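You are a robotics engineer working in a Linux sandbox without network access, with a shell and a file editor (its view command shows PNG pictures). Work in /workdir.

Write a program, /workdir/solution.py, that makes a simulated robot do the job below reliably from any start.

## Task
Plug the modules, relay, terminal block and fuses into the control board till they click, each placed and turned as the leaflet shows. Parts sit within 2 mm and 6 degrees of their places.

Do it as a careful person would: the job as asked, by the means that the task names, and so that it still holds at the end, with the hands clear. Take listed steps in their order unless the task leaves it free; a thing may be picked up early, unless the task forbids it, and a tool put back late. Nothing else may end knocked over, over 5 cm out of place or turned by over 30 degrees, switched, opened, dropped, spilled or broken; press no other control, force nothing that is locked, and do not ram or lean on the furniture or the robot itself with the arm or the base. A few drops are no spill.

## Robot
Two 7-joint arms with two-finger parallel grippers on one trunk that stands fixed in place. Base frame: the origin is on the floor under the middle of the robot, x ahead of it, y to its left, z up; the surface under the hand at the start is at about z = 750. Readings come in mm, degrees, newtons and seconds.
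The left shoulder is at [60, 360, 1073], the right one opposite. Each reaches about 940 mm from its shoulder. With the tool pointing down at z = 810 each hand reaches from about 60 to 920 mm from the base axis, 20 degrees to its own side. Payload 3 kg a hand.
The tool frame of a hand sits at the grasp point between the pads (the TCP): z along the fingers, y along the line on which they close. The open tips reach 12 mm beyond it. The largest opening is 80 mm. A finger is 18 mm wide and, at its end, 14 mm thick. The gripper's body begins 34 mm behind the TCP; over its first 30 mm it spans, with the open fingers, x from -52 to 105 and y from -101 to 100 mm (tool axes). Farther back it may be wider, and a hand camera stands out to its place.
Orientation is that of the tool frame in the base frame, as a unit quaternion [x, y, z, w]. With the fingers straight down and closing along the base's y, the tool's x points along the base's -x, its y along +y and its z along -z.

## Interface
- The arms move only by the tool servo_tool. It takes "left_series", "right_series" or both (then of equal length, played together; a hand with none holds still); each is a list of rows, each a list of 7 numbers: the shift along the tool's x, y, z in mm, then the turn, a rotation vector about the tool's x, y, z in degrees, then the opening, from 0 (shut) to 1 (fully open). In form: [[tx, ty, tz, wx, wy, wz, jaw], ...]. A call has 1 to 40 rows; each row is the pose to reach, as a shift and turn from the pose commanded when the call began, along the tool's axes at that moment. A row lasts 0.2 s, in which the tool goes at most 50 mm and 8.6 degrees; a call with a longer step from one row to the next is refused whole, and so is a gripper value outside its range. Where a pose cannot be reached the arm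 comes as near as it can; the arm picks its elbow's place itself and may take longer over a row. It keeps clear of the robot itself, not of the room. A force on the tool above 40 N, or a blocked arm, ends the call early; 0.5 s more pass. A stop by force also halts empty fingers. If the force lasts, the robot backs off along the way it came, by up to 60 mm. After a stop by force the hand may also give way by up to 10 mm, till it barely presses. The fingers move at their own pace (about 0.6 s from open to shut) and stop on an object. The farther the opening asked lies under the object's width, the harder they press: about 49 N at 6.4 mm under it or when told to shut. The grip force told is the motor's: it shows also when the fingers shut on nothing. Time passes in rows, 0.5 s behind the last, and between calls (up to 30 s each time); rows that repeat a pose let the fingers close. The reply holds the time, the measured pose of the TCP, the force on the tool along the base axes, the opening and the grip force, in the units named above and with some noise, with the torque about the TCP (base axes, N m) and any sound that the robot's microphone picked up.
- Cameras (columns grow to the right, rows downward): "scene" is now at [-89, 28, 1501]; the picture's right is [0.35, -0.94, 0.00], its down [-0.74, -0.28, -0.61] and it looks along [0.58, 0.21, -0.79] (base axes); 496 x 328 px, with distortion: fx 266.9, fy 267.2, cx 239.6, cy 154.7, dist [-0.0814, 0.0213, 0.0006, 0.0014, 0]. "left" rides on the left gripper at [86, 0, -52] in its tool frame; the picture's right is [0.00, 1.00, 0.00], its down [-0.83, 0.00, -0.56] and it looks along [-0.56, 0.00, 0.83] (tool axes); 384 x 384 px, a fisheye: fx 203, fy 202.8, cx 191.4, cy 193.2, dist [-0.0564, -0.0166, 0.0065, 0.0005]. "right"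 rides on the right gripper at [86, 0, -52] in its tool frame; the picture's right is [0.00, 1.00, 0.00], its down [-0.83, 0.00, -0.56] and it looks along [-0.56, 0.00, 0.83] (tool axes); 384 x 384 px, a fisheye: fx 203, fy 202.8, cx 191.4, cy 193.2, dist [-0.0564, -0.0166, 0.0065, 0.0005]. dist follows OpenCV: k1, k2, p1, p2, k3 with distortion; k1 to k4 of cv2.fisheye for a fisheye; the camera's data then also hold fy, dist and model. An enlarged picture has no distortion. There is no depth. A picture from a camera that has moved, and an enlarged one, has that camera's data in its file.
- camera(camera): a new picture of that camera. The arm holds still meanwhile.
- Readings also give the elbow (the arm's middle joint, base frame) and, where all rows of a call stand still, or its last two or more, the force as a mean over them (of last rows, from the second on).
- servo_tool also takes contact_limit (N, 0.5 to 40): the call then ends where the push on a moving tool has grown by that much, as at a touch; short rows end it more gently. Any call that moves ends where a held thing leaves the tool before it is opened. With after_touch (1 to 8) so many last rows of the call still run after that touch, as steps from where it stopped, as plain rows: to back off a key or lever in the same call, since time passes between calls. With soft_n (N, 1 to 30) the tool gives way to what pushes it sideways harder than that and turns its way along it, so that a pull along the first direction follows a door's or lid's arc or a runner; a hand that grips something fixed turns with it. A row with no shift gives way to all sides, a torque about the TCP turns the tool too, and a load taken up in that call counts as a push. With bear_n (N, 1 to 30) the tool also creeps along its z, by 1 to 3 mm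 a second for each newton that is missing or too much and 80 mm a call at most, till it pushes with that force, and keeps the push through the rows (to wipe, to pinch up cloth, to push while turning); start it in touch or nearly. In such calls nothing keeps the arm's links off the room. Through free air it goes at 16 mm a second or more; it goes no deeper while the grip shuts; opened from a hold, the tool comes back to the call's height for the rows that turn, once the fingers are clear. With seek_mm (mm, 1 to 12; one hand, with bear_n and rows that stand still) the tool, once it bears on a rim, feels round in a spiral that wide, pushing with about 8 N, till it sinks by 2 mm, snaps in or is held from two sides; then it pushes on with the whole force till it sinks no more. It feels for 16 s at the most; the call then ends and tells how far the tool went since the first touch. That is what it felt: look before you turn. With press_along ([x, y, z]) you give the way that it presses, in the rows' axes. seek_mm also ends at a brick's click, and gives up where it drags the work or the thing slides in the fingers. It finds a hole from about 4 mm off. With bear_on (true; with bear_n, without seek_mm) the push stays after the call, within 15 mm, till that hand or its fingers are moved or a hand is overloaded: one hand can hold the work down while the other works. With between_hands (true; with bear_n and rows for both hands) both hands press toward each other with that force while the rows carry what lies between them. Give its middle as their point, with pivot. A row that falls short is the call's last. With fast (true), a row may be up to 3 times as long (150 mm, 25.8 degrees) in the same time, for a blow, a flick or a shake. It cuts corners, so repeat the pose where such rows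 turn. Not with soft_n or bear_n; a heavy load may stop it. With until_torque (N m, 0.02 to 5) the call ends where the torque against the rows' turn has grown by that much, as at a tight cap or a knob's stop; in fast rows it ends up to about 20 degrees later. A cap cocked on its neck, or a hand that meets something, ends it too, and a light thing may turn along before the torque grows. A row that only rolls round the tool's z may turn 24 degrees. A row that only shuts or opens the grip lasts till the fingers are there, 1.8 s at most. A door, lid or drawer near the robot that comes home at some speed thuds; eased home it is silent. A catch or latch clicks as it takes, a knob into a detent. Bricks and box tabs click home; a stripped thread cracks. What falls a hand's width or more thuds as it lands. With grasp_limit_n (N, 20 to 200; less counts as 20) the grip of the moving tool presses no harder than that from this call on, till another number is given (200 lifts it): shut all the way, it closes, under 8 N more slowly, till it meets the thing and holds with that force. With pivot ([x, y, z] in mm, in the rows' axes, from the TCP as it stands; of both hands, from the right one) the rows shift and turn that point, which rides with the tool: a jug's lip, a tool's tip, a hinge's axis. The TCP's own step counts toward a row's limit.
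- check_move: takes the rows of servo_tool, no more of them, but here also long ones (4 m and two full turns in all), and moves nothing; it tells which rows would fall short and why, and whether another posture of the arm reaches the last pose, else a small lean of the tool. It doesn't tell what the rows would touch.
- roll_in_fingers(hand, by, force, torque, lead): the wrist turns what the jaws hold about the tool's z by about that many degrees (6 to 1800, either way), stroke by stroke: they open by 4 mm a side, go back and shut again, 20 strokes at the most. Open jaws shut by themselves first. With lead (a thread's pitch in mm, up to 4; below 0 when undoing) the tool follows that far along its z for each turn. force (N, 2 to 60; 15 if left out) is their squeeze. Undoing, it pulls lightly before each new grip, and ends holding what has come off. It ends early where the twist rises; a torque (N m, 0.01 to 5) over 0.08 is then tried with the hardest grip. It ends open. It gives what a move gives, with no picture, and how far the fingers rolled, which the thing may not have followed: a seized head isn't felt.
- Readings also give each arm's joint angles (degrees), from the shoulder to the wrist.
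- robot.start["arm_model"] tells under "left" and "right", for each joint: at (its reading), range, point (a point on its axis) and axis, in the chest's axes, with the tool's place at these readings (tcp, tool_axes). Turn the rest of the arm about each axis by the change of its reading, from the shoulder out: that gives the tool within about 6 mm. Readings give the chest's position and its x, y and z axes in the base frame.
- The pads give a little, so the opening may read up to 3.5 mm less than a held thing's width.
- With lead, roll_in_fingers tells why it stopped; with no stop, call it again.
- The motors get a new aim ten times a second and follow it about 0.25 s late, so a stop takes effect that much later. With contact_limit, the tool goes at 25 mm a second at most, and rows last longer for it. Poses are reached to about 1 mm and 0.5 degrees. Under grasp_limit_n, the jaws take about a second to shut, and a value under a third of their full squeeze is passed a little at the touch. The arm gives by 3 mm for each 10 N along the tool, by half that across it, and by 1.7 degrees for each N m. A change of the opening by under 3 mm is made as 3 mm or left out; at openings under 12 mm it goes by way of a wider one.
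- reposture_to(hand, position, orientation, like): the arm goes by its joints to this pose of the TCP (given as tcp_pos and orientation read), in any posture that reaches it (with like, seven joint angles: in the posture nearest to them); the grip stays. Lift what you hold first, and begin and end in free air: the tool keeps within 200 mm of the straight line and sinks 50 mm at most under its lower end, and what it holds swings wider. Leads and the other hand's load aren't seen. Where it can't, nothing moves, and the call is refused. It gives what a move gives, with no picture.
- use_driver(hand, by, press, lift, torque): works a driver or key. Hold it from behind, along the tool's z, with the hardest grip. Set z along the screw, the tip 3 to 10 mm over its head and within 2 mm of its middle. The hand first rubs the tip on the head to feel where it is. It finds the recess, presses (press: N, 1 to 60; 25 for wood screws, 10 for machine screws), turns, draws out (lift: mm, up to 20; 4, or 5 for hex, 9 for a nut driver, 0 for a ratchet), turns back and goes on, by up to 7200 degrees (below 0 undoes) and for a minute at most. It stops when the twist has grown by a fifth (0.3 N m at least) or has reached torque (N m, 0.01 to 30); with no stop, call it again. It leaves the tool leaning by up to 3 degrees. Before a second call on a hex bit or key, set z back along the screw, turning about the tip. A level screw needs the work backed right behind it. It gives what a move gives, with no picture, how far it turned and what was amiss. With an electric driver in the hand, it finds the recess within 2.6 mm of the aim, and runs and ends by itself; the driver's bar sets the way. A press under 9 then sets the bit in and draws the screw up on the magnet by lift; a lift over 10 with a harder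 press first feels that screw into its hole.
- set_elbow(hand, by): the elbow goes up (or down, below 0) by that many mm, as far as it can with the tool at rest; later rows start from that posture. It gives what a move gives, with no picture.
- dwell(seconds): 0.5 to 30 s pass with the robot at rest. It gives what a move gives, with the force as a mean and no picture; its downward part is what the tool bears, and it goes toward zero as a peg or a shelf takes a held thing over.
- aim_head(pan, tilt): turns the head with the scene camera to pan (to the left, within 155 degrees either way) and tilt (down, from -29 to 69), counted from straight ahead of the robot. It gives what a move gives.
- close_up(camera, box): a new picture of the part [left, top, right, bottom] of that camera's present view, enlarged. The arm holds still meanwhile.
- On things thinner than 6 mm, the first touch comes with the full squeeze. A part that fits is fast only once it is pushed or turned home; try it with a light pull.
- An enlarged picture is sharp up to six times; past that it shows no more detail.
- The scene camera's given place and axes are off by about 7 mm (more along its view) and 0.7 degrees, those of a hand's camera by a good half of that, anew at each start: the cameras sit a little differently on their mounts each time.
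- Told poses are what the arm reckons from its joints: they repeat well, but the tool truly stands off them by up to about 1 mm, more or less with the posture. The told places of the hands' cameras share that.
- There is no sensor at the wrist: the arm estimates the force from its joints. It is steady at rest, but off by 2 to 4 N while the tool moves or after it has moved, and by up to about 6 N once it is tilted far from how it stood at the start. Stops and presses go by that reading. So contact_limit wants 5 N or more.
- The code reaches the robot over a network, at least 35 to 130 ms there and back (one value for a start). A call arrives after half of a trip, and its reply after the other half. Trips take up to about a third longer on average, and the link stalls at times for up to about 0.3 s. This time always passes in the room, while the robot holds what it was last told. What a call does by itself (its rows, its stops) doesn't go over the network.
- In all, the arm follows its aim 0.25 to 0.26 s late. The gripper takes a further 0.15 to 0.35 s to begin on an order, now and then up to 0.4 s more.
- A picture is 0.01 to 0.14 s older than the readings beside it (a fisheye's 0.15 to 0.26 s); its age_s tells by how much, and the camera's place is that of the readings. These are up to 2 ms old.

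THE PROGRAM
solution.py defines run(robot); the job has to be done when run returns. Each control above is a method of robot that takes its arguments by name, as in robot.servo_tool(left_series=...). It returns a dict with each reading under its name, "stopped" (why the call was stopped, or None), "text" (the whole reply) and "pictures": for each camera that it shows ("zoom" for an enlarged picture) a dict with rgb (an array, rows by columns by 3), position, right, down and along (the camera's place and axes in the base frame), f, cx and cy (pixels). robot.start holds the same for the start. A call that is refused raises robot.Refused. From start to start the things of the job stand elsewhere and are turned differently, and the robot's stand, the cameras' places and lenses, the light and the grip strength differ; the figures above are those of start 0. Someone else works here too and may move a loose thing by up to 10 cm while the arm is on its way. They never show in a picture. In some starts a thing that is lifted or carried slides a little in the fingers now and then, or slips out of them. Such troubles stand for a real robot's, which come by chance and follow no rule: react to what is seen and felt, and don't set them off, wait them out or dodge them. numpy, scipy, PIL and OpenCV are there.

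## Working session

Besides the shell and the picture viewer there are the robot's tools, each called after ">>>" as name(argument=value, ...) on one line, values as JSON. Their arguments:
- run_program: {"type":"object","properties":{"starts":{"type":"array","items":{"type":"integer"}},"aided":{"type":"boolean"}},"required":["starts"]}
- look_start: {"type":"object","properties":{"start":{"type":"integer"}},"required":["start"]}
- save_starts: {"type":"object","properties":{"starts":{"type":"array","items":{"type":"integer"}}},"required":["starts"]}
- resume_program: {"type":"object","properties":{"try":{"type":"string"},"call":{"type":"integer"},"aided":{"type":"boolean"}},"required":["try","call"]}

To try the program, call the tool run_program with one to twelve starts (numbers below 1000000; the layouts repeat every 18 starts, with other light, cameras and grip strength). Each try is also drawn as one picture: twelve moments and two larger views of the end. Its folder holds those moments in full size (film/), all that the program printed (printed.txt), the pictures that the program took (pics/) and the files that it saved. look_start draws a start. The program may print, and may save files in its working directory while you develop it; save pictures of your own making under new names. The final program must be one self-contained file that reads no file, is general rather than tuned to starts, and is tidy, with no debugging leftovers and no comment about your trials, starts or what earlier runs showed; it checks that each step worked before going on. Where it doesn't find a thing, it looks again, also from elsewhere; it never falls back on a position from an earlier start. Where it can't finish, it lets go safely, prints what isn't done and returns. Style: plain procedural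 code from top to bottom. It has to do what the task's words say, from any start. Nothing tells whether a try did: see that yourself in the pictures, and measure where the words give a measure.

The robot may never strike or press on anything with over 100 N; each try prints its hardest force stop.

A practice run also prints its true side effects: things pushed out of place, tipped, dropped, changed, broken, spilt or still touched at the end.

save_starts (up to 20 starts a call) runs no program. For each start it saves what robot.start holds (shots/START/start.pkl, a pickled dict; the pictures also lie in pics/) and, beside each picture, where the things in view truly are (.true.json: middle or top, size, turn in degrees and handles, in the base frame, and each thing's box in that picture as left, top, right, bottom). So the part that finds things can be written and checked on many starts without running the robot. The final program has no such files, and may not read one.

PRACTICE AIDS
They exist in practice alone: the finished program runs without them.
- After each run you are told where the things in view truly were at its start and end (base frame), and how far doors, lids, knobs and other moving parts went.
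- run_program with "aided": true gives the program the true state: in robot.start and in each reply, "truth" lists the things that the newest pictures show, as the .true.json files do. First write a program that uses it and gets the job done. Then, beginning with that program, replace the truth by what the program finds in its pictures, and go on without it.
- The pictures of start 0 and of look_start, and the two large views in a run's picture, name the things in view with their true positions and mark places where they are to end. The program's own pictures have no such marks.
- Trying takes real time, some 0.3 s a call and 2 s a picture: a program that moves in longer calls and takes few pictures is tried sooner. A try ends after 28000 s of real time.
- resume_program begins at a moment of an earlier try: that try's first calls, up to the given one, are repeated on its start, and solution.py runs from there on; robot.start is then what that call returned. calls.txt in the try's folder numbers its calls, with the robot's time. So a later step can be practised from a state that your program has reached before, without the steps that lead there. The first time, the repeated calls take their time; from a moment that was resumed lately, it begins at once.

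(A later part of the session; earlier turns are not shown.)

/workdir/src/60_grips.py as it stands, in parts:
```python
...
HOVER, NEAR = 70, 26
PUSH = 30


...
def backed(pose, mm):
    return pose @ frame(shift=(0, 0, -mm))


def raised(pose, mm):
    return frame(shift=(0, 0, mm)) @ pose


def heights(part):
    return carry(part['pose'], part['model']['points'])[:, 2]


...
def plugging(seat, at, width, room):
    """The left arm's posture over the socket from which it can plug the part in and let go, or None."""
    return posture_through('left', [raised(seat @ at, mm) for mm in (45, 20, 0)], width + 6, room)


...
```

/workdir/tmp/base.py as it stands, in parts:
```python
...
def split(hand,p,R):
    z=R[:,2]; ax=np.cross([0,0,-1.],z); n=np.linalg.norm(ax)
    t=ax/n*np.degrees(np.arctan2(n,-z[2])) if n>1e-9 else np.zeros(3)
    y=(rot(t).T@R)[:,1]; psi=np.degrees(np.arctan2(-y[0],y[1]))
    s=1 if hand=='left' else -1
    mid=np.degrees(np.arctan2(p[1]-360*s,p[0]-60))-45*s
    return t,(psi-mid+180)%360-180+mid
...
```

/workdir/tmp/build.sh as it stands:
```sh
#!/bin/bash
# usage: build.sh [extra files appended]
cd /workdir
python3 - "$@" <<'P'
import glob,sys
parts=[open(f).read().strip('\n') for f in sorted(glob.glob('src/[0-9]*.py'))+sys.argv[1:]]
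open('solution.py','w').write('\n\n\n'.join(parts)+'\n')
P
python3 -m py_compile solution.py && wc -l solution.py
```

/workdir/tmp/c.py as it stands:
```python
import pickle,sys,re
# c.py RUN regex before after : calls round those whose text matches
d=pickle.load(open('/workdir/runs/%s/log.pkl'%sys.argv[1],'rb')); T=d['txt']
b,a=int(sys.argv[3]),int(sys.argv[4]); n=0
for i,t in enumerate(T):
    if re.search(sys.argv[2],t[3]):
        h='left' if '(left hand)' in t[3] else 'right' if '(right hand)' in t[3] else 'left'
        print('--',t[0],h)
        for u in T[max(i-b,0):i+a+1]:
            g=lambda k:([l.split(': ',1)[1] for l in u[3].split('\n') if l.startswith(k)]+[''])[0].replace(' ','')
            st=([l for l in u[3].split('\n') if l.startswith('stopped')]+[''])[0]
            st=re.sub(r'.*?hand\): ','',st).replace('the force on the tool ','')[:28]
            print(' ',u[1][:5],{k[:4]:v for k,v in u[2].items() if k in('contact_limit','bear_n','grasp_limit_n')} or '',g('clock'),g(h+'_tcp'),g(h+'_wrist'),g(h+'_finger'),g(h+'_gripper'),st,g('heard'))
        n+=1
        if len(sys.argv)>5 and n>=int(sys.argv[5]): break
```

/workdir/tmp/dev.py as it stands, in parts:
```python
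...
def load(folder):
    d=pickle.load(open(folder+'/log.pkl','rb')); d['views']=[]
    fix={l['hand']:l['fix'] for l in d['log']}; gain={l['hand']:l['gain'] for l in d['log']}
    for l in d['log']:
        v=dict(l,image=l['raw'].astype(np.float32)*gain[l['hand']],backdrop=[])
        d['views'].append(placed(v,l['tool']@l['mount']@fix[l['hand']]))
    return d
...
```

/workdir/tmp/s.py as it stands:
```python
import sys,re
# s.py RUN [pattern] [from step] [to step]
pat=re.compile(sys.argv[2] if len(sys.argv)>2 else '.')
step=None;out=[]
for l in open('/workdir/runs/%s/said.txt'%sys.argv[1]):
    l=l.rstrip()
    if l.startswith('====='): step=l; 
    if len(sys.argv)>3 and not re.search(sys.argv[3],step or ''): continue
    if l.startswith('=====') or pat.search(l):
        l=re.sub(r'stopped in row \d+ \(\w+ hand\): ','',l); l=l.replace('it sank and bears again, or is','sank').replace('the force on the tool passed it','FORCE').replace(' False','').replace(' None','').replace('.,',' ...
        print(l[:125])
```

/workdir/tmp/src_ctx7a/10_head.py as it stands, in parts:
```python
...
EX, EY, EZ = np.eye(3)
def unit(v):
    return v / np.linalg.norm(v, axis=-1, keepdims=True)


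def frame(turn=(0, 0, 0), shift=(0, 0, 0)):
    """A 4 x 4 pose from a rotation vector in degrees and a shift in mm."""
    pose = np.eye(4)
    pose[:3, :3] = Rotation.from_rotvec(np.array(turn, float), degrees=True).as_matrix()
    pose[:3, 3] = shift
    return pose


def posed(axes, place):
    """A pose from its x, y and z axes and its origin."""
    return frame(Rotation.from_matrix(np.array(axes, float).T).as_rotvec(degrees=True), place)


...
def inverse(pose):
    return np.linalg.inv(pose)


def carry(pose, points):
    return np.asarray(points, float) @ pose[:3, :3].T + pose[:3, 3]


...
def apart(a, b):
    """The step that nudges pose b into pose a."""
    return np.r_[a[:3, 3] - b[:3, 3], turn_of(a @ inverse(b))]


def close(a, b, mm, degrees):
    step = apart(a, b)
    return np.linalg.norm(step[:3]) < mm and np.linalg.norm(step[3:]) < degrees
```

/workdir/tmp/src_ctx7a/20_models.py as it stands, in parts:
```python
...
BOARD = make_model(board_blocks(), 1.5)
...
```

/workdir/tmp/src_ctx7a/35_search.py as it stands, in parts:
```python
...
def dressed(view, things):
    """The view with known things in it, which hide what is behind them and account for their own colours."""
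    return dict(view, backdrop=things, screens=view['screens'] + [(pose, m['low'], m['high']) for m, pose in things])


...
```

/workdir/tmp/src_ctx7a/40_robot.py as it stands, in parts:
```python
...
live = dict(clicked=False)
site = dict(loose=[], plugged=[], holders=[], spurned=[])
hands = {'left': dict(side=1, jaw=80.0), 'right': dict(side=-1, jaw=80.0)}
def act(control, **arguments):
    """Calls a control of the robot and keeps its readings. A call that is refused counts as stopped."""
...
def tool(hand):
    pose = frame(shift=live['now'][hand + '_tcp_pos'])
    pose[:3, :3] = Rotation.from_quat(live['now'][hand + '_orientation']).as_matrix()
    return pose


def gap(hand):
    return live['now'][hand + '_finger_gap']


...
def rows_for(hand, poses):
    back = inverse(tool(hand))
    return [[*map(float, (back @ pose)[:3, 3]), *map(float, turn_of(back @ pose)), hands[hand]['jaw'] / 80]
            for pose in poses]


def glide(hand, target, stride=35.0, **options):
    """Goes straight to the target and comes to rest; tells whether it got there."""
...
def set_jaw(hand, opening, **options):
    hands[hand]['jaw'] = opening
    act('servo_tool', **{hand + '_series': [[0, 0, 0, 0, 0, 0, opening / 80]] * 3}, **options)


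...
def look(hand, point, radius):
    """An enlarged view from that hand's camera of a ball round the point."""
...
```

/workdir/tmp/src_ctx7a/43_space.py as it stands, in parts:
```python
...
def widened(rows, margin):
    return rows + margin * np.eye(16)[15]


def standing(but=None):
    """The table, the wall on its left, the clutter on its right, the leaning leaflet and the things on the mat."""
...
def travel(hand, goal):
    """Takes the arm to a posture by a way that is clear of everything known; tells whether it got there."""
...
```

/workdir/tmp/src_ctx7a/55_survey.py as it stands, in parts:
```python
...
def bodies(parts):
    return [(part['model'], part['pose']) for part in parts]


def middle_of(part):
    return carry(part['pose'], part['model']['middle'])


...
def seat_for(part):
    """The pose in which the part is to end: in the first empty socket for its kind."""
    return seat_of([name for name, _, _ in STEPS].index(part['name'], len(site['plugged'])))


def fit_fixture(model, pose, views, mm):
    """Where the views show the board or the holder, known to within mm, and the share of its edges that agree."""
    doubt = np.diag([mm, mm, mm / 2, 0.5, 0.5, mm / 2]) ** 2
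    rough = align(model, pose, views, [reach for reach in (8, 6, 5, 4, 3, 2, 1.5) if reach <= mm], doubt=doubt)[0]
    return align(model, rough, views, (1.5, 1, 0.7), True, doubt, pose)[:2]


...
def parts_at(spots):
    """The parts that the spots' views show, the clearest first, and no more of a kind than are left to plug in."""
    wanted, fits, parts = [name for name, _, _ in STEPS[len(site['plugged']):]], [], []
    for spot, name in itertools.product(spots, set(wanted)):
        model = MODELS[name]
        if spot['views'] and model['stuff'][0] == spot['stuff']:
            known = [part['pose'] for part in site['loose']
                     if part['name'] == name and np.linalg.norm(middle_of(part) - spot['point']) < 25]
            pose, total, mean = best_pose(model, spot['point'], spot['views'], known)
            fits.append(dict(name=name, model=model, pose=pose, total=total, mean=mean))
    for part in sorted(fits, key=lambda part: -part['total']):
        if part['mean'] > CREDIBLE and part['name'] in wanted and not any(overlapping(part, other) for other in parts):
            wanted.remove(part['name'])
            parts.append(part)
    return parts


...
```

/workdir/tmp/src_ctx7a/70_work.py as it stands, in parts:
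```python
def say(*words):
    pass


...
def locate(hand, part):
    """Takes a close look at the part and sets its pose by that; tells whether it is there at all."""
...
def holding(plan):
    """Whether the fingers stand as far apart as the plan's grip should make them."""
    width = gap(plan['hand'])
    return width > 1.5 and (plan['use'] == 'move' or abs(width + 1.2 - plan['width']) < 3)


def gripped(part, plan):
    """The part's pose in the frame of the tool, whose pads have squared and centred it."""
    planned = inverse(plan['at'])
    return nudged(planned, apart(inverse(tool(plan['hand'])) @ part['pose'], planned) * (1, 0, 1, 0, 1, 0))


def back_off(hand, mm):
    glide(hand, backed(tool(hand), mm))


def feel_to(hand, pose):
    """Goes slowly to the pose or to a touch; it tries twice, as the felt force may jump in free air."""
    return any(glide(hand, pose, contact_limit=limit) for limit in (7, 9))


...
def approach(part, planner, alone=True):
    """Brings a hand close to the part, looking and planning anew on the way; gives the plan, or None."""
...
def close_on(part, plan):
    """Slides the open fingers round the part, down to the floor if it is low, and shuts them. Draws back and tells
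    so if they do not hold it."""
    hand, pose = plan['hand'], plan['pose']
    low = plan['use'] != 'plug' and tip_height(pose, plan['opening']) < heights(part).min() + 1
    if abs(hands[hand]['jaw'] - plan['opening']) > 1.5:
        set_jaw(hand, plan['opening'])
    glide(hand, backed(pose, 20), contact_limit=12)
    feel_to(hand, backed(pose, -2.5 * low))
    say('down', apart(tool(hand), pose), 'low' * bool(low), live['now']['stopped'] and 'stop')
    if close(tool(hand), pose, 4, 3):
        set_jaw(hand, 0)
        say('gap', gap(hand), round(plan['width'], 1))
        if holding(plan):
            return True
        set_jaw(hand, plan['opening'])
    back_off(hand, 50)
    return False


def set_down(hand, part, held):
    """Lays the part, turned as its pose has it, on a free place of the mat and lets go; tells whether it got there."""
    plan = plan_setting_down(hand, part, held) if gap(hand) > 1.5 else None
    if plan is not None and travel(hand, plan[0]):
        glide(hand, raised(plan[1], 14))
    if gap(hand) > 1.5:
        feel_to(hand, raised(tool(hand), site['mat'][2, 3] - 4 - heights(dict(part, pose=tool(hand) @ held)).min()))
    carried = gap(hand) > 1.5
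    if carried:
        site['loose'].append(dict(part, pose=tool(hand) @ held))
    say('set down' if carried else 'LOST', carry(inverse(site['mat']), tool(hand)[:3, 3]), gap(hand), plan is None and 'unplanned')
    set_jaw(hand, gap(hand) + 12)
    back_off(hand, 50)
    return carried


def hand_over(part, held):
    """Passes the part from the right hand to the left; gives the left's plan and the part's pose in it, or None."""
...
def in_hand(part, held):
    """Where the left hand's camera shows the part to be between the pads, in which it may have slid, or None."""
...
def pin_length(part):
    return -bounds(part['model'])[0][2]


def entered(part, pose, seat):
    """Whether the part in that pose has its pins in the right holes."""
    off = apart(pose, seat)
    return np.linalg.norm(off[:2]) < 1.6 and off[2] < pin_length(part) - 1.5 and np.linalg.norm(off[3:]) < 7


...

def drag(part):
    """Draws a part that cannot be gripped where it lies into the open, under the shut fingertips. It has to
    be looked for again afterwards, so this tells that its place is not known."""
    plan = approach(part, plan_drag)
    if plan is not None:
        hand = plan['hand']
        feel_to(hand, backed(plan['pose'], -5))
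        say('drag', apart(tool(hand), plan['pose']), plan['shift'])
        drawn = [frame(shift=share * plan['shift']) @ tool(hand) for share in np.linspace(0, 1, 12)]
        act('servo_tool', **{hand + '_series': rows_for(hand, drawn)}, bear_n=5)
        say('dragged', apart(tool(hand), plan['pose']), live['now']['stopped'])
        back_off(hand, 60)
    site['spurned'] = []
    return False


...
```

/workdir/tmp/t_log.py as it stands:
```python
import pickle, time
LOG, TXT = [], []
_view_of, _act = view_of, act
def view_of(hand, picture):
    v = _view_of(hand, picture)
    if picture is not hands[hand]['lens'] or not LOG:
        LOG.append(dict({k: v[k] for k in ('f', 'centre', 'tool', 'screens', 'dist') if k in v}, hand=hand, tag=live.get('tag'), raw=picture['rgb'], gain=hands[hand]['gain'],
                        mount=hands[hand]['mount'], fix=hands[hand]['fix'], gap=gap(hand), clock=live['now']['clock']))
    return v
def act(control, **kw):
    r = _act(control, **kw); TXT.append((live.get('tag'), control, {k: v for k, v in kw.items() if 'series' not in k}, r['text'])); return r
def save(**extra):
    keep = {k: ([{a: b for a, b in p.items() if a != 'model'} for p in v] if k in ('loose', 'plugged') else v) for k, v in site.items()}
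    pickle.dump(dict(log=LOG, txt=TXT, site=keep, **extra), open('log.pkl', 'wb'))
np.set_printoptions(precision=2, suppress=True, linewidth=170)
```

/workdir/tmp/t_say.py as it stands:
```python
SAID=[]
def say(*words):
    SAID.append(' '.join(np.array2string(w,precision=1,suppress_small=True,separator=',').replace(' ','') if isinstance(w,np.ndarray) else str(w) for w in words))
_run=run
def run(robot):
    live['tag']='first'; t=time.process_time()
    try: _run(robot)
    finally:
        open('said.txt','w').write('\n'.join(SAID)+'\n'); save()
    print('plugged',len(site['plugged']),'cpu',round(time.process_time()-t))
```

```bash
cd /workdir; python3 - <<'P'
s=open('src/70_work.py').read()
def rep(a,b):
    global s
    assert s.count(a)==1,(s.count(a),a); s=s.replace(a,b)
rep("""    width = gap(plan['hand'])
    return width > 1.5 and (plan['use'] == 'move' or abs(width + 1.2 - plan['width']) < 3)
""","""    width = gap(plan['hand'])
    return max(1.5, 0 if plan['use'] == 'move' else plan['width'] - 4) < width < plan['width'] + 2
""")
rep('''def feel_to(hand, pose):
    """Goes slowly to the pose or to a touch; it tries twice, as the felt force may jump in free air."""
    return any(glide(hand, pose, contact_limit=limit) for limit in (7, 9))
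''','''def feel_to(hand, pose, creep=0):
    """Goes to the pose or to a touch, creeping over the last so many mm. It tries twice, as the felt force may jump
    in free air."""
    way = tool(hand)[:3, 3] - pose[:3, 3]
    if 0 < creep < np.linalg.norm(way) - 2:
        glide(hand, frame(shift=creep * unit(way)) @ pose, contact_limit=9)
    return any(glide(hand, pose, 1.6 if creep else 35, contact_limit=limit) for limit in (7, 8))
''')
rep("feel_to(hand, backed(pose, -2.5 * low))","feel_to(hand, backed(pose, -2.5 * low), 7 * low)")
rep("""        set_jaw(hand, 0)
        say('gap'""","""        set_jaw(hand, 0, grasp_limit_n=GENTLE)
        say('gap'""")
rep("heights(dict(part, pose=tool(hand) @ held)).min()))","heights(dict(part, pose=tool(hand) @ held)).min()), 9)")
a=s.index('def entered'); b=s.index('def drag(part)')
s=s[:a]+'''def entered(part, pose, seat, slack=0):
    """Whether the part in that pose has its pins in the right holes. A fuse fits both ways round, and has no wrong
    holes beside the right ones."""
    fuse = 'fuse' in part['name']
    off = apart(pose @ frame((0, 0, 180 * (fuse and pose[:3, 0] @ seat[:3, 0] < 0))), seat)
    return (np.linalg.norm(off[:2]) < (3 if fuse else 1.6) + slack and off[2] < pin_length(part) - 1.5 + slack
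            and np.linalg.norm(off[3:]) < 7 + slack)


def seat_seen(part, pose, seat):
    """Where the left hand's camera shows the part's seat to be, past the part in that pose."""
    socket = inverse(site['board']) @ seat_for(part)
    view = dressed(look('left', seat[:3, 3], 45), bodies(site['plugged']) + [(part['model'], pose)])
    board, agreed = fit_fixture(BOARD, seat @ inverse(socket), [view], 3)
    say('board', apart(board @ socket, seat), round(agreed, 2))
    return board @ socket if agreed > 0.6 else seat


def insert(part, held, plan):
    """Brings the held part over its socket, aims by eye, feels its pins into the holes and pushes. Gives the seat as
    seen from there once the part is in, or None."""
    seat = seat_for(part)
    if not travel('left', plugging(seat, inverse(held), plan['width'], widened(standing(), -1.2))):
        say('no way to socket')
        return None
    for offset in ((0, 0), (0, 0), (1.2, 0), (-1.2, 0)):
        glide('left', raised(seat, pin_length(part) + 12) @ inverse(held))
        set_jaw('left', 0, grasp_limit_n=FIRM)
        held = in_hand(part, held) if holding(plan) else None
        if held is None or plugging(seat, inverse(held), plan['width'], widened(standing(), -2)) is None:
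            say('badly held')
            break
        seat = seat_seen(part, tool('left') @ held, seat)
        for height in (5, 1.5):
            glide('left', raised(seat, pin_length(part) + height) @ inverse(held) @ frame(shift=(*offset, 0)))
        live['clicked'] = False
        act('servo_tool', left_series=[[0.0] * 7] * 3, bear_n=PUSH, seek_mm=3)
        say('seek', apart(tool('left') @ held, seat), live['clicked'], (live['now']['stopped'] or '')[29:60], live['now'].get('the left tool went since the first touch'))
        pushed = None if live['clicked'] or not holding(plan) else in_hand(part, held)
        if live['clicked'] or (pushed is not None and entered(part, tool('left') @ pushed, seat)):
            return seat
        held = held if pushed is None else pushed
        glide('left', raised(tool('left'), 12))
    set_jaw('left', 0, grasp_limit_n=GENTLE)
    glide('left', raised(tool('left'), 30))
    return None


def press_home(part, seat):
    """Presses on the top of a part that stands in its socket with the shut fingertips, giving way sideways. Tells
    whether it clicked, or lies so low that it must have been home already."""
    over, model = tool('left'), part['model']
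    top = model['high'][np.abs(model['low'] + model['high'])[:, 0] < 20, 2].max()
    set_jaw('left', 0)
    live['clicked'], free = False, np.array(live['now']['left_wrist_force'])
    feel_to('left', posed(over[:3, :3].T, carry(seat, (2, 0, top + 11))), 9)
    low = carry(inverse(seat) @ tool('left'), 12 * EZ)[2] < top + 1
    say('touch', round(carry(inverse(seat) @ tool('left'), 12 * EZ)[2] - top, 1))
    for _ in range(7):
        felt = np.array(live['now']['left_wrist_force']) - free
        shift = np.r_[0.1 * felt[:2], -2.2] @ over[:3, :3]
        reply = act('servo_tool', left_series=[[*map(float, share * shift), 0, 0, 0, 0] for share in (0.3, 0.6, 1, 1)])
        say('press', np.array(reply['left_wrist_force']) - free, live['clicked'], reply['stopped'] and 'stop')
        if live['clicked'] or reply['stopped']:
            break
    glide('left', over)
    return live['clicked'] or low


def make_fast(part, seat, home):
    """Looks whether the part under the left hand stands in its socket, presses it down unless it is known to be home,
    and notes it as plugged in; tells whether it is."""
    for presses in (2, 1, 0):
        if not locate('left', part) or not entered(part, part['pose'], seat, 2.5 * home):
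            break
        if home:
            site['plugged'].append(dict(part, pose=seat_for(part)))
            site['loose'] = [other for other in site['loose'] if other is not part]
            return True
        home = presses > 0 and press_home(part, seat)
    say('NOT SEATED')
    return False


def plug_in(part, held, plan):
    """Plugs the held part in, lets go, and sees to it that it sits; tells whether the hand is rid of it."""
    seat = insert(part, held, plan)
    if seat is None:
        return False
    hands['left']['jaw'] = gap('left') + 8
    act('servo_tool', left_series=rows_for('left', [raised(tool('left'), -1)] * 4))
    glide('left', raised(tool('left'), 35))
    site['loose'].append(dict(part, pose=seat))
    make_fast(site['loose'][-1], seat, live['clicked'])
    glide('left', raised(tool('left'), 25))
    return True


def lift(plan):
    """Lifts what the fingers have shut on. Lets go of it and tells so if it is fixed."""
    hand, start = plan['hand'], tool(plan['hand'])
    glide(hand, backed(start, 12), contact_limit=30)
    fixed = close(tool(hand), start, 8, 8) and gap(hand) > 1.5
    if fixed:
        say('FIXED')
        set_jaw(hand, gap(hand) + 6)
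    glide(hand, backed(start, 50))
    return not fixed


def advance(part, planner):
    """Takes the part one stage on: into its socket if it is gripped for that, else to a better place. Tells whether
    its place is known afterwards."""
    plan = approach(part, planner)
    if plan is None:
        return False
    if plan['use'] == 'plug' and entered(part, part['pose'], seat_for(part), 3):
        if make_fast(part, seat_seen(part, part['pose'], seat_for(part)), False):
            back_off('left', 35)
            return True
    held = gripped(part, plan) if close_on(part, plan) else None
    if held is None or not lift(plan):
        site['spurned'].append(plan['pose'])
        return False
    site.update(loose=[other for other in site['loose'] if other is not part], spurned=[])
    taken = hand_over(part, held) if plan['use'] == 'give' and holding(plan) else None
    if taken:
        plan, held = taken
    if plan['use'] == 'plug':
        part = dict(part, pose=seat_for(part))
    return (plan['use'] == 'plug' and holding(plan) and plug_in(part, held, plan)) or set_down(plan['hand'], part, held)


'''+s[b:]
rep("feel_to(hand, backed(plan['pose'], -5))","feel_to(hand, backed(plan['pose'], -5), 9)")
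open('src/70_work.py','w').write(s)
s=open('src/60_grips.py').read()
rep("PUSH = 30\n","GENTLE, FIRM, PUSH = 20, 200, 30\n")
open('src/60_grips.py','w').write(s)
s=open('src/55_survey.py').read()
rep("""            known = [part['pose'] for part in site['loose']
                     if part['name'] == name and np.linalg.norm(middle_of(part) - spot['point']) < 25]
""","""            known = [part['pose'] for part in site['loose'] if part['name'] == name] + [seat_for(dict(name=name))]
            known = [pose for pose in known if np.linalg.norm(pose[:3, 3] - spot['point']) < 35]
""")
open('src/55_survey.py','w').write(s)
P
grep -n "def gripped" -A5 src/70_work.py
```

```text
43:def gripped(part, plan):
44-    """The part's pose in the frame of the tool, whose pads have squared and centred it."""
45-    planned = inverse(plan['at'])
46-    return nudged(planned, apart(inverse(tool(plan['hand'])) @ part['pose'], planned) * (1, 0, 1, 0, 1, 0))
47-
48-
```

```bash
cd /workdir; tmp/build.sh tmp/t_log.py tmp/t_say.py
```

```text
1767 solution.py
```

>>> run_program(starts=[4,10,15,14,7,2])

```text
start 4: the program ran to its end; ended at 868 s after 547 calls; force stops 2, the hardest at 43 N; side effects: none; picture: runs/024_start4/film.png
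truly, at the start (base frame, mm): purple driver module middle [407.0, 190.0, 759.0], turned 77.0 degrees; purple driver module middle [589.0, 449.0, 759.0], turned -172.0 degrees; purple driver module middle [385.0, 91.0, 759.0], turned -105.0 degrees; green driver module middle [445.0, 97.0, 759.0], turned -104.0 degrees; processor module middle [457.0, 380.0, 760.0], turned 47.0 degrees; red blade fuse middle [386.0, 249.0, 754.0], turned 48.0 degrees; blue blade fuse middle [403.0, 306.0, 754.0], turned -74.0 degrees; orange relay middle [448.0, 147.0, 760.0], turned -88.0 degrees; terminal block middle [624.0, 142.0, 758.0], turned 30.0 degrees; glue bottle cap middle [520.0, -120.0, 901.0], turned -90.0 degrees; glue bottle middle [520.0, -120.0, 821.0], turned -90.0 degrees; parts holder middle [537.0, 140.0, 759.0], turned -90.0 degrees
truly, at the end (base frame, mm): purple driver module middle [577.0, 349.0, 783.0], turned -90.0 degrees; purple driver module middle [577.0, 311.0, 783.0], turned -90.0 degrees; purple driver module middle [577.0, 387.0, 783.0], turned -90.0 degrees; green driver module middle [577.0, 273.0, 783.0], turned -90.0 degrees; processor module middle [525.0, 377.0, 780.0], turned -90.0 degrees; red blade fuse middle [541.0, 310.0, 782.0], turned -90.0 degrees; blue blade fuse middle [511.0, 311.0, 782.0], turned -90.0 degrees; orange relay middle [541.0, 272.0, 783.0], turned -90.0 degrees; terminal block middle [509.0, 272.0, 781.0], turned -90.0 degrees; glue bottle cap middle [520.0, -120.0, 901.0], turned -90.0 degrees; glue bottle middle [520.0, -120.0, 821.0], turned -90.0 degrees
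All parts are plugged in.
plugged 9 cpu 121

start 10: the program ran to its end; ended at 574 s after 372 calls; force stops 0; side effects: none; picture: runs/024_start10/film.png
truly, at the start (base frame, mm): purple driver module middle [563.0, 497.0, 759.0], turned -137.0 degrees; purple driver module middle [569.0, 382.0, 759.0], turned -56.0 degrees; purple driver module middle [502.0, 240.0, 759.0], turned -87.0 degrees; green driver module middle [740.0, 209.0, 759.0], turned 126.0 degrees; processor module middle [497.0, 165.0, 760.0], turned 111.0 degrees; red blade fuse middle [743.0, 306.0, 754.0], turned 30.0 degrees; blue blade fuse middle [548.0, 140.0, 754.0], turned 39.0 degrees; orange relay middle [553.0, 260.0, 760.0], turned -17.0 degrees; terminal block middle [605.0, 193.0, 763.0], turned 77.0 degrees; glue bottle cap middle [620.0, -70.0, 901.0], turned -90.0 degrees; glue bottle middle [620.0, -70.0, 821.0], turned -90.0 degrees; parts holder middle [637.0, 190.0, 759.0], turned -90.0 degrees
truly, at the end (base frame, mm): purple driver module middle [563.0, 497.0, 759.0], turned -137.0 degrees; purple driver module middle [502.0, 240.0, 759.0], turned -11.0 degrees; purple driver module middle [676.0, 436.0, 787.0], turned -90.0 degrees; green driver module middle [740.0, 209.0, 759.0], turned 126.0 degrees; processor module middle [625.0, 427.0, 781.0], turned -90.0 degrees; red blade fuse middle [531.0, 202.0, 754.0], turned 31.0 degrees; blue blade fuse middle [548.0, 140.0, 754.0], turned 39.0 degrees; orange relay middle [553.0, 260.0, 760.0], turned -17.0 degrees; terminal block middle [605.0, 193.0, 763.0], turned 77.0 degrees; glue bottle cap middle [620.0, -70.0, 901.0], turned -90.0 degrees; glue bottle middle [620.0, -70.0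, 821.0], turned -90.0 degrees
Not plugged in: purple driver, purple driver, purple driver, green driver, relay, terminal block, red fuse, blue fuse
plugged 1 cpu 125

start 15: the program ran to its end; ended at 553 s after 428 calls; force stops 1, the hardest at 40 N; side effects: none; picture: runs/024_start15/film.png
truly, at the start (base frame, mm): purple driver module middle [372.0, 372.0, 759.0], turned -7.0 degrees; purple driver module middle [332.0, 275.0, 759.0], turned 137.0 degrees; purple driver module middle [447.0, 548.0, 759.0], turned -108.0 degrees; green driver module middle [364.0, 466.0, 759.0], turned -51.0 degrees; processor module middle [321.0, 204.0, 760.0], turned 78.0 degrees; red blade fuse middle [494.0, 159.0, 753.0], turned 88.0 degrees; blue blade fuse middle [463.0, 157.0, 753.0], turned -151.0 degrees; orange relay middle [286.0, 323.0, 760.0], turned -101.0 degrees; terminal block middle [309.0, 372.0, 758.0], turned 0.0 degrees; glue bottle cap middle [420.0, -20.0, 901.0], turned -90.0 degrees; glue bottle middle [420.0, -20.0, 821.0], turned -90.0 degrees; parts holder middle [437.0, 240.0, 759.0], turned -90.0 degrees; control board leaflet middle [656.0, 424.0, 885.0], turned -99.0 degrees; desk lamp middle [801.0, -50.0, 978.0], turned -60.0 degrees
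truly, at the end (base frame, mm): purple driver module middle [332.0, 291.0, 759.0], turned -9.0 degrees; purple driver module middle [477.0, 487.0, 783.0], turned -89.0 degrees; purple driver module middle [447.0, 548.0, 759.0], turned -108.0 degrees; green driver module middle [364.0, 466.0, 759.0], turned -51.0 degrees; processor module middle [425.0, 477.0, 781.0], turned -90.0 degrees; red blade fuse middle [494.0, 159.0, 753.0], turned 88.0 degrees; blue blade fuse middle [463.0, 157.0, 753.0], turned -151.0 degrees; orange relay middle [286.0, 323.0, 760.0], turned -101.0 degrees; terminal block middle [309.0, 372.0, 758.0], turned 0.0 degrees; glue bottle cap middle [420.0, -20.0, 901.0], turned -90.0 degrees; glue bottle middle [420.0, -20.0, 821.0], turned -90.0 degrees
Not plugged in: purple driver, purple driver, green driver, relay, terminal block, red fuse, blue fuse
plugged 2 cpu 107

start 14: the program ran to its end; ended at 2251 s after 2084 calls; force stops 0; side effects: mb driver y on the floor; picture: runs/024_start14/film.png
truly, at the start (base frame, mm): purple driver module middle [678.0, 517.0, 759.0], turned -109.0 degrees; purple driver module middle [561.0, 249.0, 759.0], turned 21.0 degrees; purple driver module middle [531.0, 515.0, 759.0], turned -122.0 degrees; green driver module middle [570.0, 378.0, 759.0], turned -157.0 degrees; processor module middle [522.0, 110.0, 760.0], turned 132.0 degrees; red blade fuse middle [485.0, 67.0, 754.0], turned -91.0 degrees; orange relay middle [728.0, 138.0, 760.0], turned 122.0 degrees; terminal block middle [509.0, 282.0, 758.0], turned -137.0 degrees; glue bottle cap middle [620.0, -120.0, 901.0], turned -90.0 degrees; glue bottle middle [620.0, -120.0, 821.0], turned -90.0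 degrees; parts holder middle [637.0, 140.0, 759.0], turned -90.0 degrees
truly, at the end (base frame, mm): purple driver module middle [677.0, 349.0, 783.0], turned -90.0 degrees; purple driver module middle [677.0, 387.0, 783.0], turned -90.0 degrees; green driver module middle [570.0, 378.0, 759.0], turned -157.0 degrees; processor module middle [625.0, 377.0, 781.0], turned -90.0 degrees; red blade fuse middle [485.0, 67.0, 754.0], turned -91.0 degrees; blue blade fuse middle [733.0, 206.0, 754.0], turned -53.0 degrees; orange relay middle [728.0, 138.0, 760.0], turned 122.0 degrees; terminal block middle [509.0, 282.0, 758.0], turned -137.0 degrees; glue bottle cap middle [620.0, -120.0, 901.0], turned -90.0 degrees; glue bottle middle [620.0, -120.0, 821.0], turned -90.0 degrees
Not plugged in: purple driver, green driver, relay, terminal block, red fuse, blue fuse
plugged 3 cpu 1190

start 7: the program ran to its end; ended at 843 s after 499 calls; force stops 0; side effects: none; picture: runs/024_start7/film.png
truly, at the start (base frame, mm): purple driver module middle [461.0, 420.0, 759.0], turned 6.0 degrees; purple driver module middle [657.0, 451.0, 759.0], turned -85.0 degrees; purple driver module middle [620.0, 395.0, 759.0], turned 92.0 degrees; green driver module middle [495.0, 173.0, 759.0], turned -111.0 degrees; processor module middle [505.0, 237.0, 760.0], turned -106.0 degrees; red blade fuse middle [688.0, 229.0, 754.0], turned -65.0 degrees; blue blade fuse middle [515.0, 111.0, 754.0], turned -77.0 degrees; orange relay middle [420.0, 308.0, 760.0], turned -161.0 degrees; terminal block middle [682.0, 77.0, 758.0], turned -42.0 degrees; glue bottle cap middle [570.0, -170.0, 901.0], turned -90.0 degrees; glue bottle middle [570.0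, -170.0, 821.0], turned -90.0 degrees; parts holder middle [587.0, 90.0, 759.0], turned -90.0 degrees; desk lamp middle [951.0, -200.0, 978.0], turned -60.0 degrees
truly, at the end (base frame, mm): purple driver module middle [627.0, 337.0, 783.0], turned -90.0 degrees; purple driver module middle [627.0, 261.0, 783.0], turned -90.0 degrees; purple driver module middle [627.0, 299.0, 783.0], turned -90.0 degrees; green driver module middle [627.0, 223.0, 783.0], turned -90.0 degrees; processor module middle [575.0, 327.0, 781.0], turned -90.0 degrees; red blade fuse middle [591.0, 261.0, 781.0], turned -90.0 degrees; blue blade fuse middle [561.0, 261.0, 781.0], turned -90.0 degrees; orange relay middle [591.0, 222.0, 783.0], turned -89.0 degrees; terminal block middle [559.0, 222.0, 781.0], turned -90.0 degrees; glue bottle cap middle [570.0, -170.0, 901.0], turned -90.0 degrees; glue bottle middle [570.0, -170.0, 821.0], turned -90.0 degrees
All parts are plugged in.
plugged 9 cpu 144

start 2: the program ran to its end; ended at 1575 s after 1107 calls; force stops 0; side effects: none; picture: runs/024_start2/film.png
truly, at the start (base frame, mm): purple driver module middle [571.0, 405.0, 759.0], turned 178.0 degrees; purple driver module middle [603.0, 249.0, 759.0], turned -54.0 degrees; purple driver module middle [619.0, 353.0, 759.0], turned -163.0 degrees; green driver module middle [587.0, 175.0, 759.0], turned -42.0 degrees; processor module middle [610.0, 101.0, 760.0], turned -118.0 degrees; red blade fuse middle [566.0, 337.0, 754.0], turned 7.0 degrees; blue blade fuse middle [632.0, 198.0, 762.0], turned -60.0 degrees; orange relay middle [542.0, 258.0, 760.0], turned 27.0 degrees; terminal block middle [733.0, 51.0, 763.0], turned -150.0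 degrees; glue bottle cap middle [670.0, -170.0, 901.0], turned -90.0 degrees; glue bottle middle [670.0, -170.0, 821.0], turned -90.0 degrees; parts holder middle [750.0, 86.0, 759.0], turned -109.0 degrees
truly, at the end (base frame, mm): purple driver module middle [727.0, 261.0, 783.0], turned -90.0 degrees; purple driver module middle [727.0, 337.0, 783.0], turned -90.0 degrees; purple driver module middle [727.0, 299.0, 783.0], turned -90.0 degrees; green driver module middle [727.0, 224.0, 784.0], turned -90.0 degrees; processor module middle [675.0, 327.0, 781.0], turned -90.0 degrees; red blade fuse middle [691.0, 261.0, 783.0], turned -90.0 degrees; blue blade fuse middle [632.0, 198.0, 762.0], turned -60.0 degrees; orange relay middle [691.0, 222.0, 783.0], turned -90.0 degrees; terminal block middle [659.0, 222.0, 781.0], turned -90.0 degrees; glue bottle cap middle [670.0, -170.0, 901.0], turned -90.0 degrees; glue bottle middle [670.0, -170.0, 821.0], turned -90.0 degrees
Not plugged in: red fuse, blue fuse
plugged 7 cpu 318
```

```bash
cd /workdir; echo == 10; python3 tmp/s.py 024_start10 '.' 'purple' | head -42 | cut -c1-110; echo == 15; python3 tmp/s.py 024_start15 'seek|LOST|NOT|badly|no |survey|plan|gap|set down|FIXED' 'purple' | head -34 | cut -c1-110
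```

```text
== 10
===== purple driver 137
plan right give [-0.4,-0.1,0,272.8] 20.3 [139.9,-145.1,6.8]
locate [0.5,-1.6,0.7,-0.5,0.5,-0.3] m2.0 a0.76 low 0.2 tilt 99
locate [0.4,0.4,-0.2,-0.2,-0.1,-0.2] m2.1 a0.71 low 0.1 tilt 99
down [0.1,0.2,-0.1,0.1,-0.2,-0.1] 
gap 20.1 20.3
plan left plug [-54.9,-0.2,0,0.2] 11.2 [88.9,-110.7,81.7]
locate [0,-0.8,-1.4,-0.9,1.5,-0.5] m2.4 a0.69 low 68.4 tilt 56
locate [0.6,-0.5,-0.3,0,-0.2,0.2] m2.3 a0.70 low 68.2 tilt 56
down [-0.4,-0.1,-0.4,-0.1,0.1,-0.2] 
gap 10.6 11.2
offered off [0.7,-1.3,-1.7,-0.9,1.3,-0.3]
held [-0.2,0,0.2,0.1,-0.2,-0] a0.65 0
board [-0.6,-0.2,0.1,-0.2,0.1,-0.2] 0.97
seek [0.4,-0.4,4,1.7,-0.9,-0]  sank [-0.6, -0.8, -1.5]
held [0.2,0.1,-0.1,-0.3,0.6,-0.1] a0.61 0
locate [0.2,-0.3,3.8,1.9,-0.1,-0.1] m2.5 a0.74 low 23.5 tilt 2
touch 4.6
press [-1.8,1,5.3]
press [-3.9,0.8,9.4]
press [-3.3,-0.1,14.4]
press [-5,-0.4,18.3]
press [-6.9,-0.6,22.3]
press [-6.5,-0.1,25.5]
press [-8.5,-0.2,29.4]
locate [-0.3,0.2,0.9,0.7,-3.8,0.1] m2.4 a0.76 low 23.8 tilt 4
NOT SEATED
===== purple driver 226
plan left move [0,0,0,-195.9] 29.3 [-2.2,-78.8,6.9]
locate [-2.6,-0.4,-0.5,0.9,2.4,0.6] m2.1 a0.57 low -1.6 tilt 102
locate [0.9,-0.3,0.5,-0.7,-2.2,-0.6] m1.8 a0.55 low -0.5 tilt 100
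down [-0.4,0,0.4,0,-0.1,0.2] low
gap 13.7 29.3
set down [139,-147.9,12.6] 13.7
===== purple driver 263
plan right give [-0.2,0.1,0,-56.1] 20.3 [139.7,-145.1,7.1]
locate [-10.7,1.9,-0.2,-0.6,-0.2,47] m2.2 a0.75 low -0.4 tilt 99
plan right give [-0.7,-0.5,0,-9.1] 20.3 [134.5,-153.7,7]
locate [-0.3,1.3,0.5,0.1,-0.3,-0.2] m2.2 a0.80 low 0.1 tilt 99
locate [-0.5,0,0.1,0.2,0.1,0.2] m2.3 a0.79 low 0.2 tilt 99
down [0.3,-0.1,-0.7,0.3,-0.1,0.1] 
gap 20.1 20.3
== 15
===== purple driver 128
plan right give [0,-0.2,0,137.4] 20.3 [154.5,-115,8.4]
gap 19.9 20.3
plan left plug [-55,-0.1,0,0.1] 11.2 [89.2,-109.6,82]
gap 10.4 11.2
seek [0.4,0,-0.2,0.6,-1.1,0.6] True  sank [-1.1, -0.2, -5.7]
===== purple driver 193
plan right give [-1.5,-10.5,0,-7.3] 20.3 [58.7,-75.6,8]
gap 19.9 20.3
set down [138.9,-125,14.3] 19.9
===== purple driver 226
plan right give [-0.1,-0.2,0,-8] 20.3 [140.3,-115.4,7.8]
gap 19.9 20.3
set down [139.2,-123.5,13.7] 19.9
===== purple driver 251
plan right give [-0.1,-0.7,0,-8.6] 20.3 [140.4,-115.5,7.5]
gap 19.9 20.3
set down [138.4,-124,14.1] 19.9
===== purple driver 276
plan right give [-0.3,-0.7,0,-8.6] 20.3 [139.9,-114.6,7.6]
gap 19.9 20.3
set down [137.9,-124,14.4] 19.9
===== purple driver 301
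plan right give [-0.1,-0.3,0,-8.1] 20.3 [139.2,-115.1,7.7]
gap 19.9 20.3
set down [138.5,-123,14.7] 19.9
===== purple driver 326
plan right give [0.1,-0.5,0,-8.4] 20.3 [139.7,-114.8,7.6]
gap 19.9 20.3
set down [138.7,-122.3,14.4] 19.9
===== purple driver 350
plan right give [0.1,-0.3,0,-8.8] 20.3 [140,-113.9,7.7]
gap 19.9 20.3
set down [138.7,-123,14.4] 19.9
```

```bash
cd /workdir; python3 tmp/s.py 024_start15 '.' 'purple driver (193|226)' | cut -c1-110; echo == 10; python3 tmp/s.py 024_start10 'seek|LOST|NOT|badly|no |not |survey|plan|gap|set down|FIXED' 'purple' | sed -n 12,36p | cut -c1-110; echo == 14;  python3 tmp/s.py 024_start14 'seek|LOST|NOT|badly|no |not |survey|plan|gap|set down|FIXED|touch' 'purple' | head -42 | cut -c1-110
```

```text
===== purple driver 193
plan right give [-1.5,-10.5,0,-7.3] 20.3 [58.7,-75.6,8]
locate [0.2,0.1,0,0,0.2,0.1] m2.2 a0.79 low 0.6 tilt 100
locate [0.1,-0.4,0,-0.1,0.1,-0.6] m2.1 a0.70 low 0.5 tilt 100
down [0.1,0.3,-0.1,0.2,0.3,0.1] low
gap 19.9 20.3
not offered
set down [138.9,-125,14.3] 19.9
===== purple driver 226
plan right give [-0.1,-0.2,0,-8] 20.3 [140.3,-115.4,7.8]
locate [-0.3,-0.1,-0.3,-0.1,-0.4,-0.6] m2.2 a0.77 low 0.1 tilt 99
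locate [0.2,0.1,-0.1,0.2,-0.1,0.2] m2.3 a0.81 low 0.0 tilt 99
down [0.7,-0.1,-0.3,0,0,0.2] 
gap 19.9 20.3
not offered
set down [139.2,-123.5,13.7] 19.9
== 10
===== purple driver 263
plan right give [-0.2,0.1,0,-56.1] 20.3 [139.7,-145.1,7.1]
plan right give [-0.7,-0.5,0,-9.1] 20.3 [134.5,-153.7,7]
gap 20.1 20.3
not offered
set down [138.5,-153.8,14.3] 20.1
===== purple driver 300
plan right give [-0.4,-0.9,0,-8.9] 20.3 [139.8,-145.2,7.6]
gap 20.1 20.3
not offered
set down [138.3,-153.5,13.9] 20.1
===== purple driver 324
plan right give [-0.2,-0.7,0,-8.8] 20.3 [139.6,-145,7.3]
gap 20.1 20.3
not offered
set down [138,-153.5,13.2] 20.1
===== purple driver 349
plan right give [-0.9,-1.1,0,-9.2] 20.3 [139.4,-144.9,7.4]
gap 20.1 20.3
not offered
set down [138.8,-153.6,13.8] 20.1
===== purple driver 373
plan right give [-0.4,-0.9,0,-9.8] 20.3 [140.4,-144.5,7.4]
gap 20.1 20.3
not offered
== 14
===== purple driver 117
plan right give [-0.1,-0.1,0,21] 20.3 [81,-85.7,6.2]
gap 19.9 20.3
plan left plug [-55.2,0,0,-0.1] 11.2 [89,-109.9,81.8]
gap 10.4 11.2
no way to socket
LOST [-20.5,-64,142.9] 0.0 unplanned
survey 2 ['te', 're', 'gr', 'pu', 'pu', 're', 'bl']
survey 4 ['te', 're', 'gr', 'pu', 'pu', 'bl', 're']
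survey 6 ['te', 're', 'pu', 'pu', 'gr', 'bl', 're']
===== purple driver 275
plan left move [10.9,-7.1,0,56.8] 20.4 [-185.5,-115.6,7.5]
gap 20.0 20.3
set down [142.8,-131.2,14.2] 20.0
===== purple driver 338
plan right give [-0.2,0.1,0,237.6] 20.3 [139.8,-129.4,6.4]
gap 19.9 20.3
plan left plug [-55,0.1,0,0.1] 11.2 [89.5,-109.6,81.4]
gap 10.4 11.2
seek [0.5,0.6,0.1,0,-0.2,0] True  sank [-0.6, 0.1, -5.3]
===== purple driver 407
plan left move [28.3,-10.1,0,-109.6] 20.4 [-186.3,30.4,7.5]
gap 19.8 20.5
set down [144.7,-131.9,15.2] 19.8
===== purple driver 440
plan right give [0.1,1.3,0,250.3] 20.3 [140.2,-130.4,7]
gap 19.9 20.3
plan left plug [-55,-0.3,0,0.1] 11.2 [88.7,-110.1,81.6]
gap 10.6 11.2
seek [0.4,0.5,-0.4,-0.3,1.1,0.2] True  sank [0.4, 0.1, -5.4]
===== purple driver 510
not seen
survey 2 ['te', 're', 'gr', 're', 'bl']
survey 4 ['te', 're', 'gr', 'bl', 're']
survey 6 ['te', 're', 'gr', 'bl', 're']
===== purple driver 602
not seen
survey 2 ['re', 'te', 'gr', 're', 'bl']
survey 4 ['te', 're', 'gr', 'bl', 're']
survey 6 ['te', 're', 'gr', 'bl', 're']
===== purple driver 722
not seen
```

```bash
cd /workdir; python3 tmp/s.py 024_start2 'seek|LOST|NOT|badly|no |not |survey|plan|gap|set down|FIXED|touch|press|held' 'red fuse' | head -50 | cut -c1-110
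```

```text
===== red fuse 971
plan left move [0,0,0,-83.2] 19.2 [-57.5,-131.6,1]
gap 18.4 19.2
set down [143.9,-114.1,12.6] 18.4
===== red fuse 1001
plan right give [-2.2,-0.6,0,-82.9] 18.5 [141.1,-114.5,1]
gap 17.5 18.5
plan left plug [-44.5,0.1,0,0.1] 5.2 [86.3,-110.2,77]
gap 4.4 5.2
held [0,-0.2,-0.1,0.8,-0.6,-0.1] a0.65 0
seek [0.1,-0.2,5.2,-0.9,0.2,0.2]  sank [0.3, 0.2, -1.2]
held [-2,0.4,1.7,-1.2,0.5,0.5] a0.65 3
touch 5.4
press [-0.8,-0.1,4.2]
press [-0.7,0.5,7.9]
press [-0.6,-0.7,11.1]
press [0,0.6,17]
press [0.6,0,19.7]
press [0.4,0.4,22.2]
press [0.2,0.2,25.6]
NOT SEATED
===== red fuse 1086
plan left plug [-0.6,0.8,0,89.7] 5.2 [18.8,-7,34.4]
touch 4.9
press [-0.6,0.2,5.8]
press [-1,0.6,9.7]
press [-1.6,1.6,14]
press [-1.6,1.6,15.7]
press [-1.3,0.7,21.6]
press [-1.6,0.8,24]
press [-1.6,1.2,27.7]
touch 4.5
press [1,1,5.2]
press [0.7,1.4,8.5]
press [0.4,2,12.1]
press [-0.3,0.6,16.9]
press [-0.5,1.5,20.6]
press [-1.1,1.5,23.9]
press [-1.5,2.1,27.3]
NOT SEATED
gap 4.2 5.2
LOST [17.2,-6.1,99.7] 0.0 unplanned
survey 2 ['bl', 're']
===== red fuse 1149
plan left plug [1.5,2.3,0,-89.9] 5.2 [19,-6.8,33.3]
touch 4.5
press [-0.8,-0.5,4.7]
press [-0.6,0.1,8.3]
press [-2,0.7,13.8]
press [-2,1.3,17.4]
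```

```bash
cd /workdir; cat > tmp/p.py <<'P'
import sys,re
for r in sys.argv[1:]:
    out=[];name=''
    for l in open('/workdir/runs/%s/said.txt'%r):
        w=l.split()
        if l.startswith('=====') and 'way' not in l: name=w[1][:3]+w[2][:1]*(not w[2].isdigit())
        elif l.startswith('seek'): out.append('| %s %s'%(name,'ok' if 'True' in l else 'z'+w[1].split(',')[2]))
        elif l.startswith('touch'): out.append('t'+w[1]+':')
        elif l.startswith('press'): out.append('%.0f'%float(w[1].strip('[]').split(',')[2])+('C' if 'True' in l else '')+('S' if 'stop' in l else ''))
        elif l.startswith(('NOT','LOST','FIXED','badly','no way','not off','no plan','turned','not seen','neigh','dragged')): out.append('<'+' '.join(w[:2] if w[0] in('no','not') else w[:1])+'>')
    print(r,' '.join(out)[:int(1100)])
P
python3 tmp/p.py 024_start2 024_start4 024_start7; python3 tmp/c.py 024_start2 'sank' 0 0 | cut -c1-150; python3 - <<'P'
import pickle
d=pickle.load(open('/workdir/runs/024_start2/log.pkl','rb'))
T=[t for t in d['txt'] if 'seek_mm' in t[2]]
print('\n'.join(l for l in T[7][3].split('\n') if not l.startswith(('right','chest','head','left_joint','left_elbow'))))
P
```

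```text
024_start2 | pro z2.8 t3.0: 6 10 17 20 24 24C | purd ok | purd z3.7 t4.9: 7 11 16 20 23 26 24C | purd ok | gred z3.2 t4.2: 6 11 14 18 22 25 28 t3.8: 4 10 12 16 20 22 26 <NOT> <NOT> | gred z3.2 t3.8: 6 10 16 18 22 25 28 t4.1: 7 10 15 18 22 24 28 <NOT> t3.7: 4 9 12 15 19 20C | rel ok | terb ok | redf z5.2 t5.4: 4 8 11 17 20 22 26 <NOT> t4.9: 6 10 14 16 22 24 28 t4.5: 5 8 12 17 21 24 27 <NOT> <LOST> t4.5: 5 8 14 17 21 24 28 t4.2: 5 10 14 18 21 24 27 <NOT> <FIXED> t3.9: 4 8 11 16 20 23 27 t3.3: 7 10 15 19 23 26 30 <NOT> <FIXED> <FIXED> <FIXED>
024_start4 | pro ok | purd ok | purd ok | purd z2.9 t3.6: 7 12 18 22 26 24C | gred ok | rel z4. | rel z3.1 t4.2: 4 9 13 18 20 22C | terb ok | redf ok | bluf z3.8 t4.3: 6 11 15 22 24 30 35 t3.8: 6 11 15 20 26 32 36 <NOT> t3.4: 6 10 14 19 26 30 35 t2.8: 5 10 16 22 26 32 36 <NOT> <LOST> t2.3: 10 15 21 26 31 36 3CS
024_start7 | pro ok | purd ok | purd ok <LOST> | purd ok | gred ok | rel z4. t6.0: 4 9 12 17 21 21 25C | terb ok | redf ok <turned> | bluf ok
-- 0 processor left
  servo {'bear': 30} 86.8 [674.7,326.7,792.5] [1.1,-0.3,-3.0] 17.2 38.5 it sank and bears again, or  
-- 1 purple driver left
  servo {'bear': 30} 203.6 [727.5,336.6,797.0] [-0.4,-1.5,1.7] 10.4 33.6 it sank and bears again, or  snap
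-- 2 purple driver left
  servo {'bear': 30} 415.4 [726.4,297.8,800.9] [-1.4,0.3,2.7] 10.4 34.6 it sank and bears again, or  
-- 3 purple driver left
  servo {'bear': 30} 536.1 [726.8,260.6,797.1] [-1.0,1.0,2.9] 10.4 34.7 it sank and bears again, or  snap
-- 4 green driver left
  servo {'bear': 30} 604.7 [725.5,222.6,800.0] [0.9,-1.5,-2.8] 10.4 34.3 it sank and bears again, or  
-- 4 green driver left
  servo {'bear': 30} 674.9 [726.7,223.0,800.7] [-1.8,-0.4,-0.3] 10.4 34.2 it sank and bears again, or  
-- 5 relay left
  servo {'bear': 30} 834.7 [691.2,222.0,797.1] [-3.5,-1.2,3.1] 14.5 38.0 it sank and bears again, or  snap
-- 6 terminal block left
  servo {'bear': 30} 967.1 [658.4,221.8,795.5] [-3.7,-0.6,1.9] 19.9 36.7 it sank and bears again, or  snap
-- 7 red fuse left
  servo {'bear': 30} 1063.8 [691.7,261.4,801.4] [0.2,-3.1,-2.8] 4.1 38.1 it sank and bears again, or  
clock: 967.1
left_tcp_pos: [658.4, 221.8, 795.5]
left_orientation: [0.0, 1.0, -0.001, 0.002]
left_wrist_force: [-3.7, -0.6, 1.9]
left_mean force: [-2.27, 0.18, 8.81]
left_ft_torque: [0.06, 0.17, 0.39]
left_finger_gap: 19.9
left_gripper_force: 36.7
left joints allow a turn about the tool's z of: [260.0, -140.0]
the left tool went since the first touch: [-0.7, 0.1, -6.6]
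heard: snap
stopped in row 3 (left hand): it sank and bears again, or is held from two sides; the commanded pose is now the measured one
```

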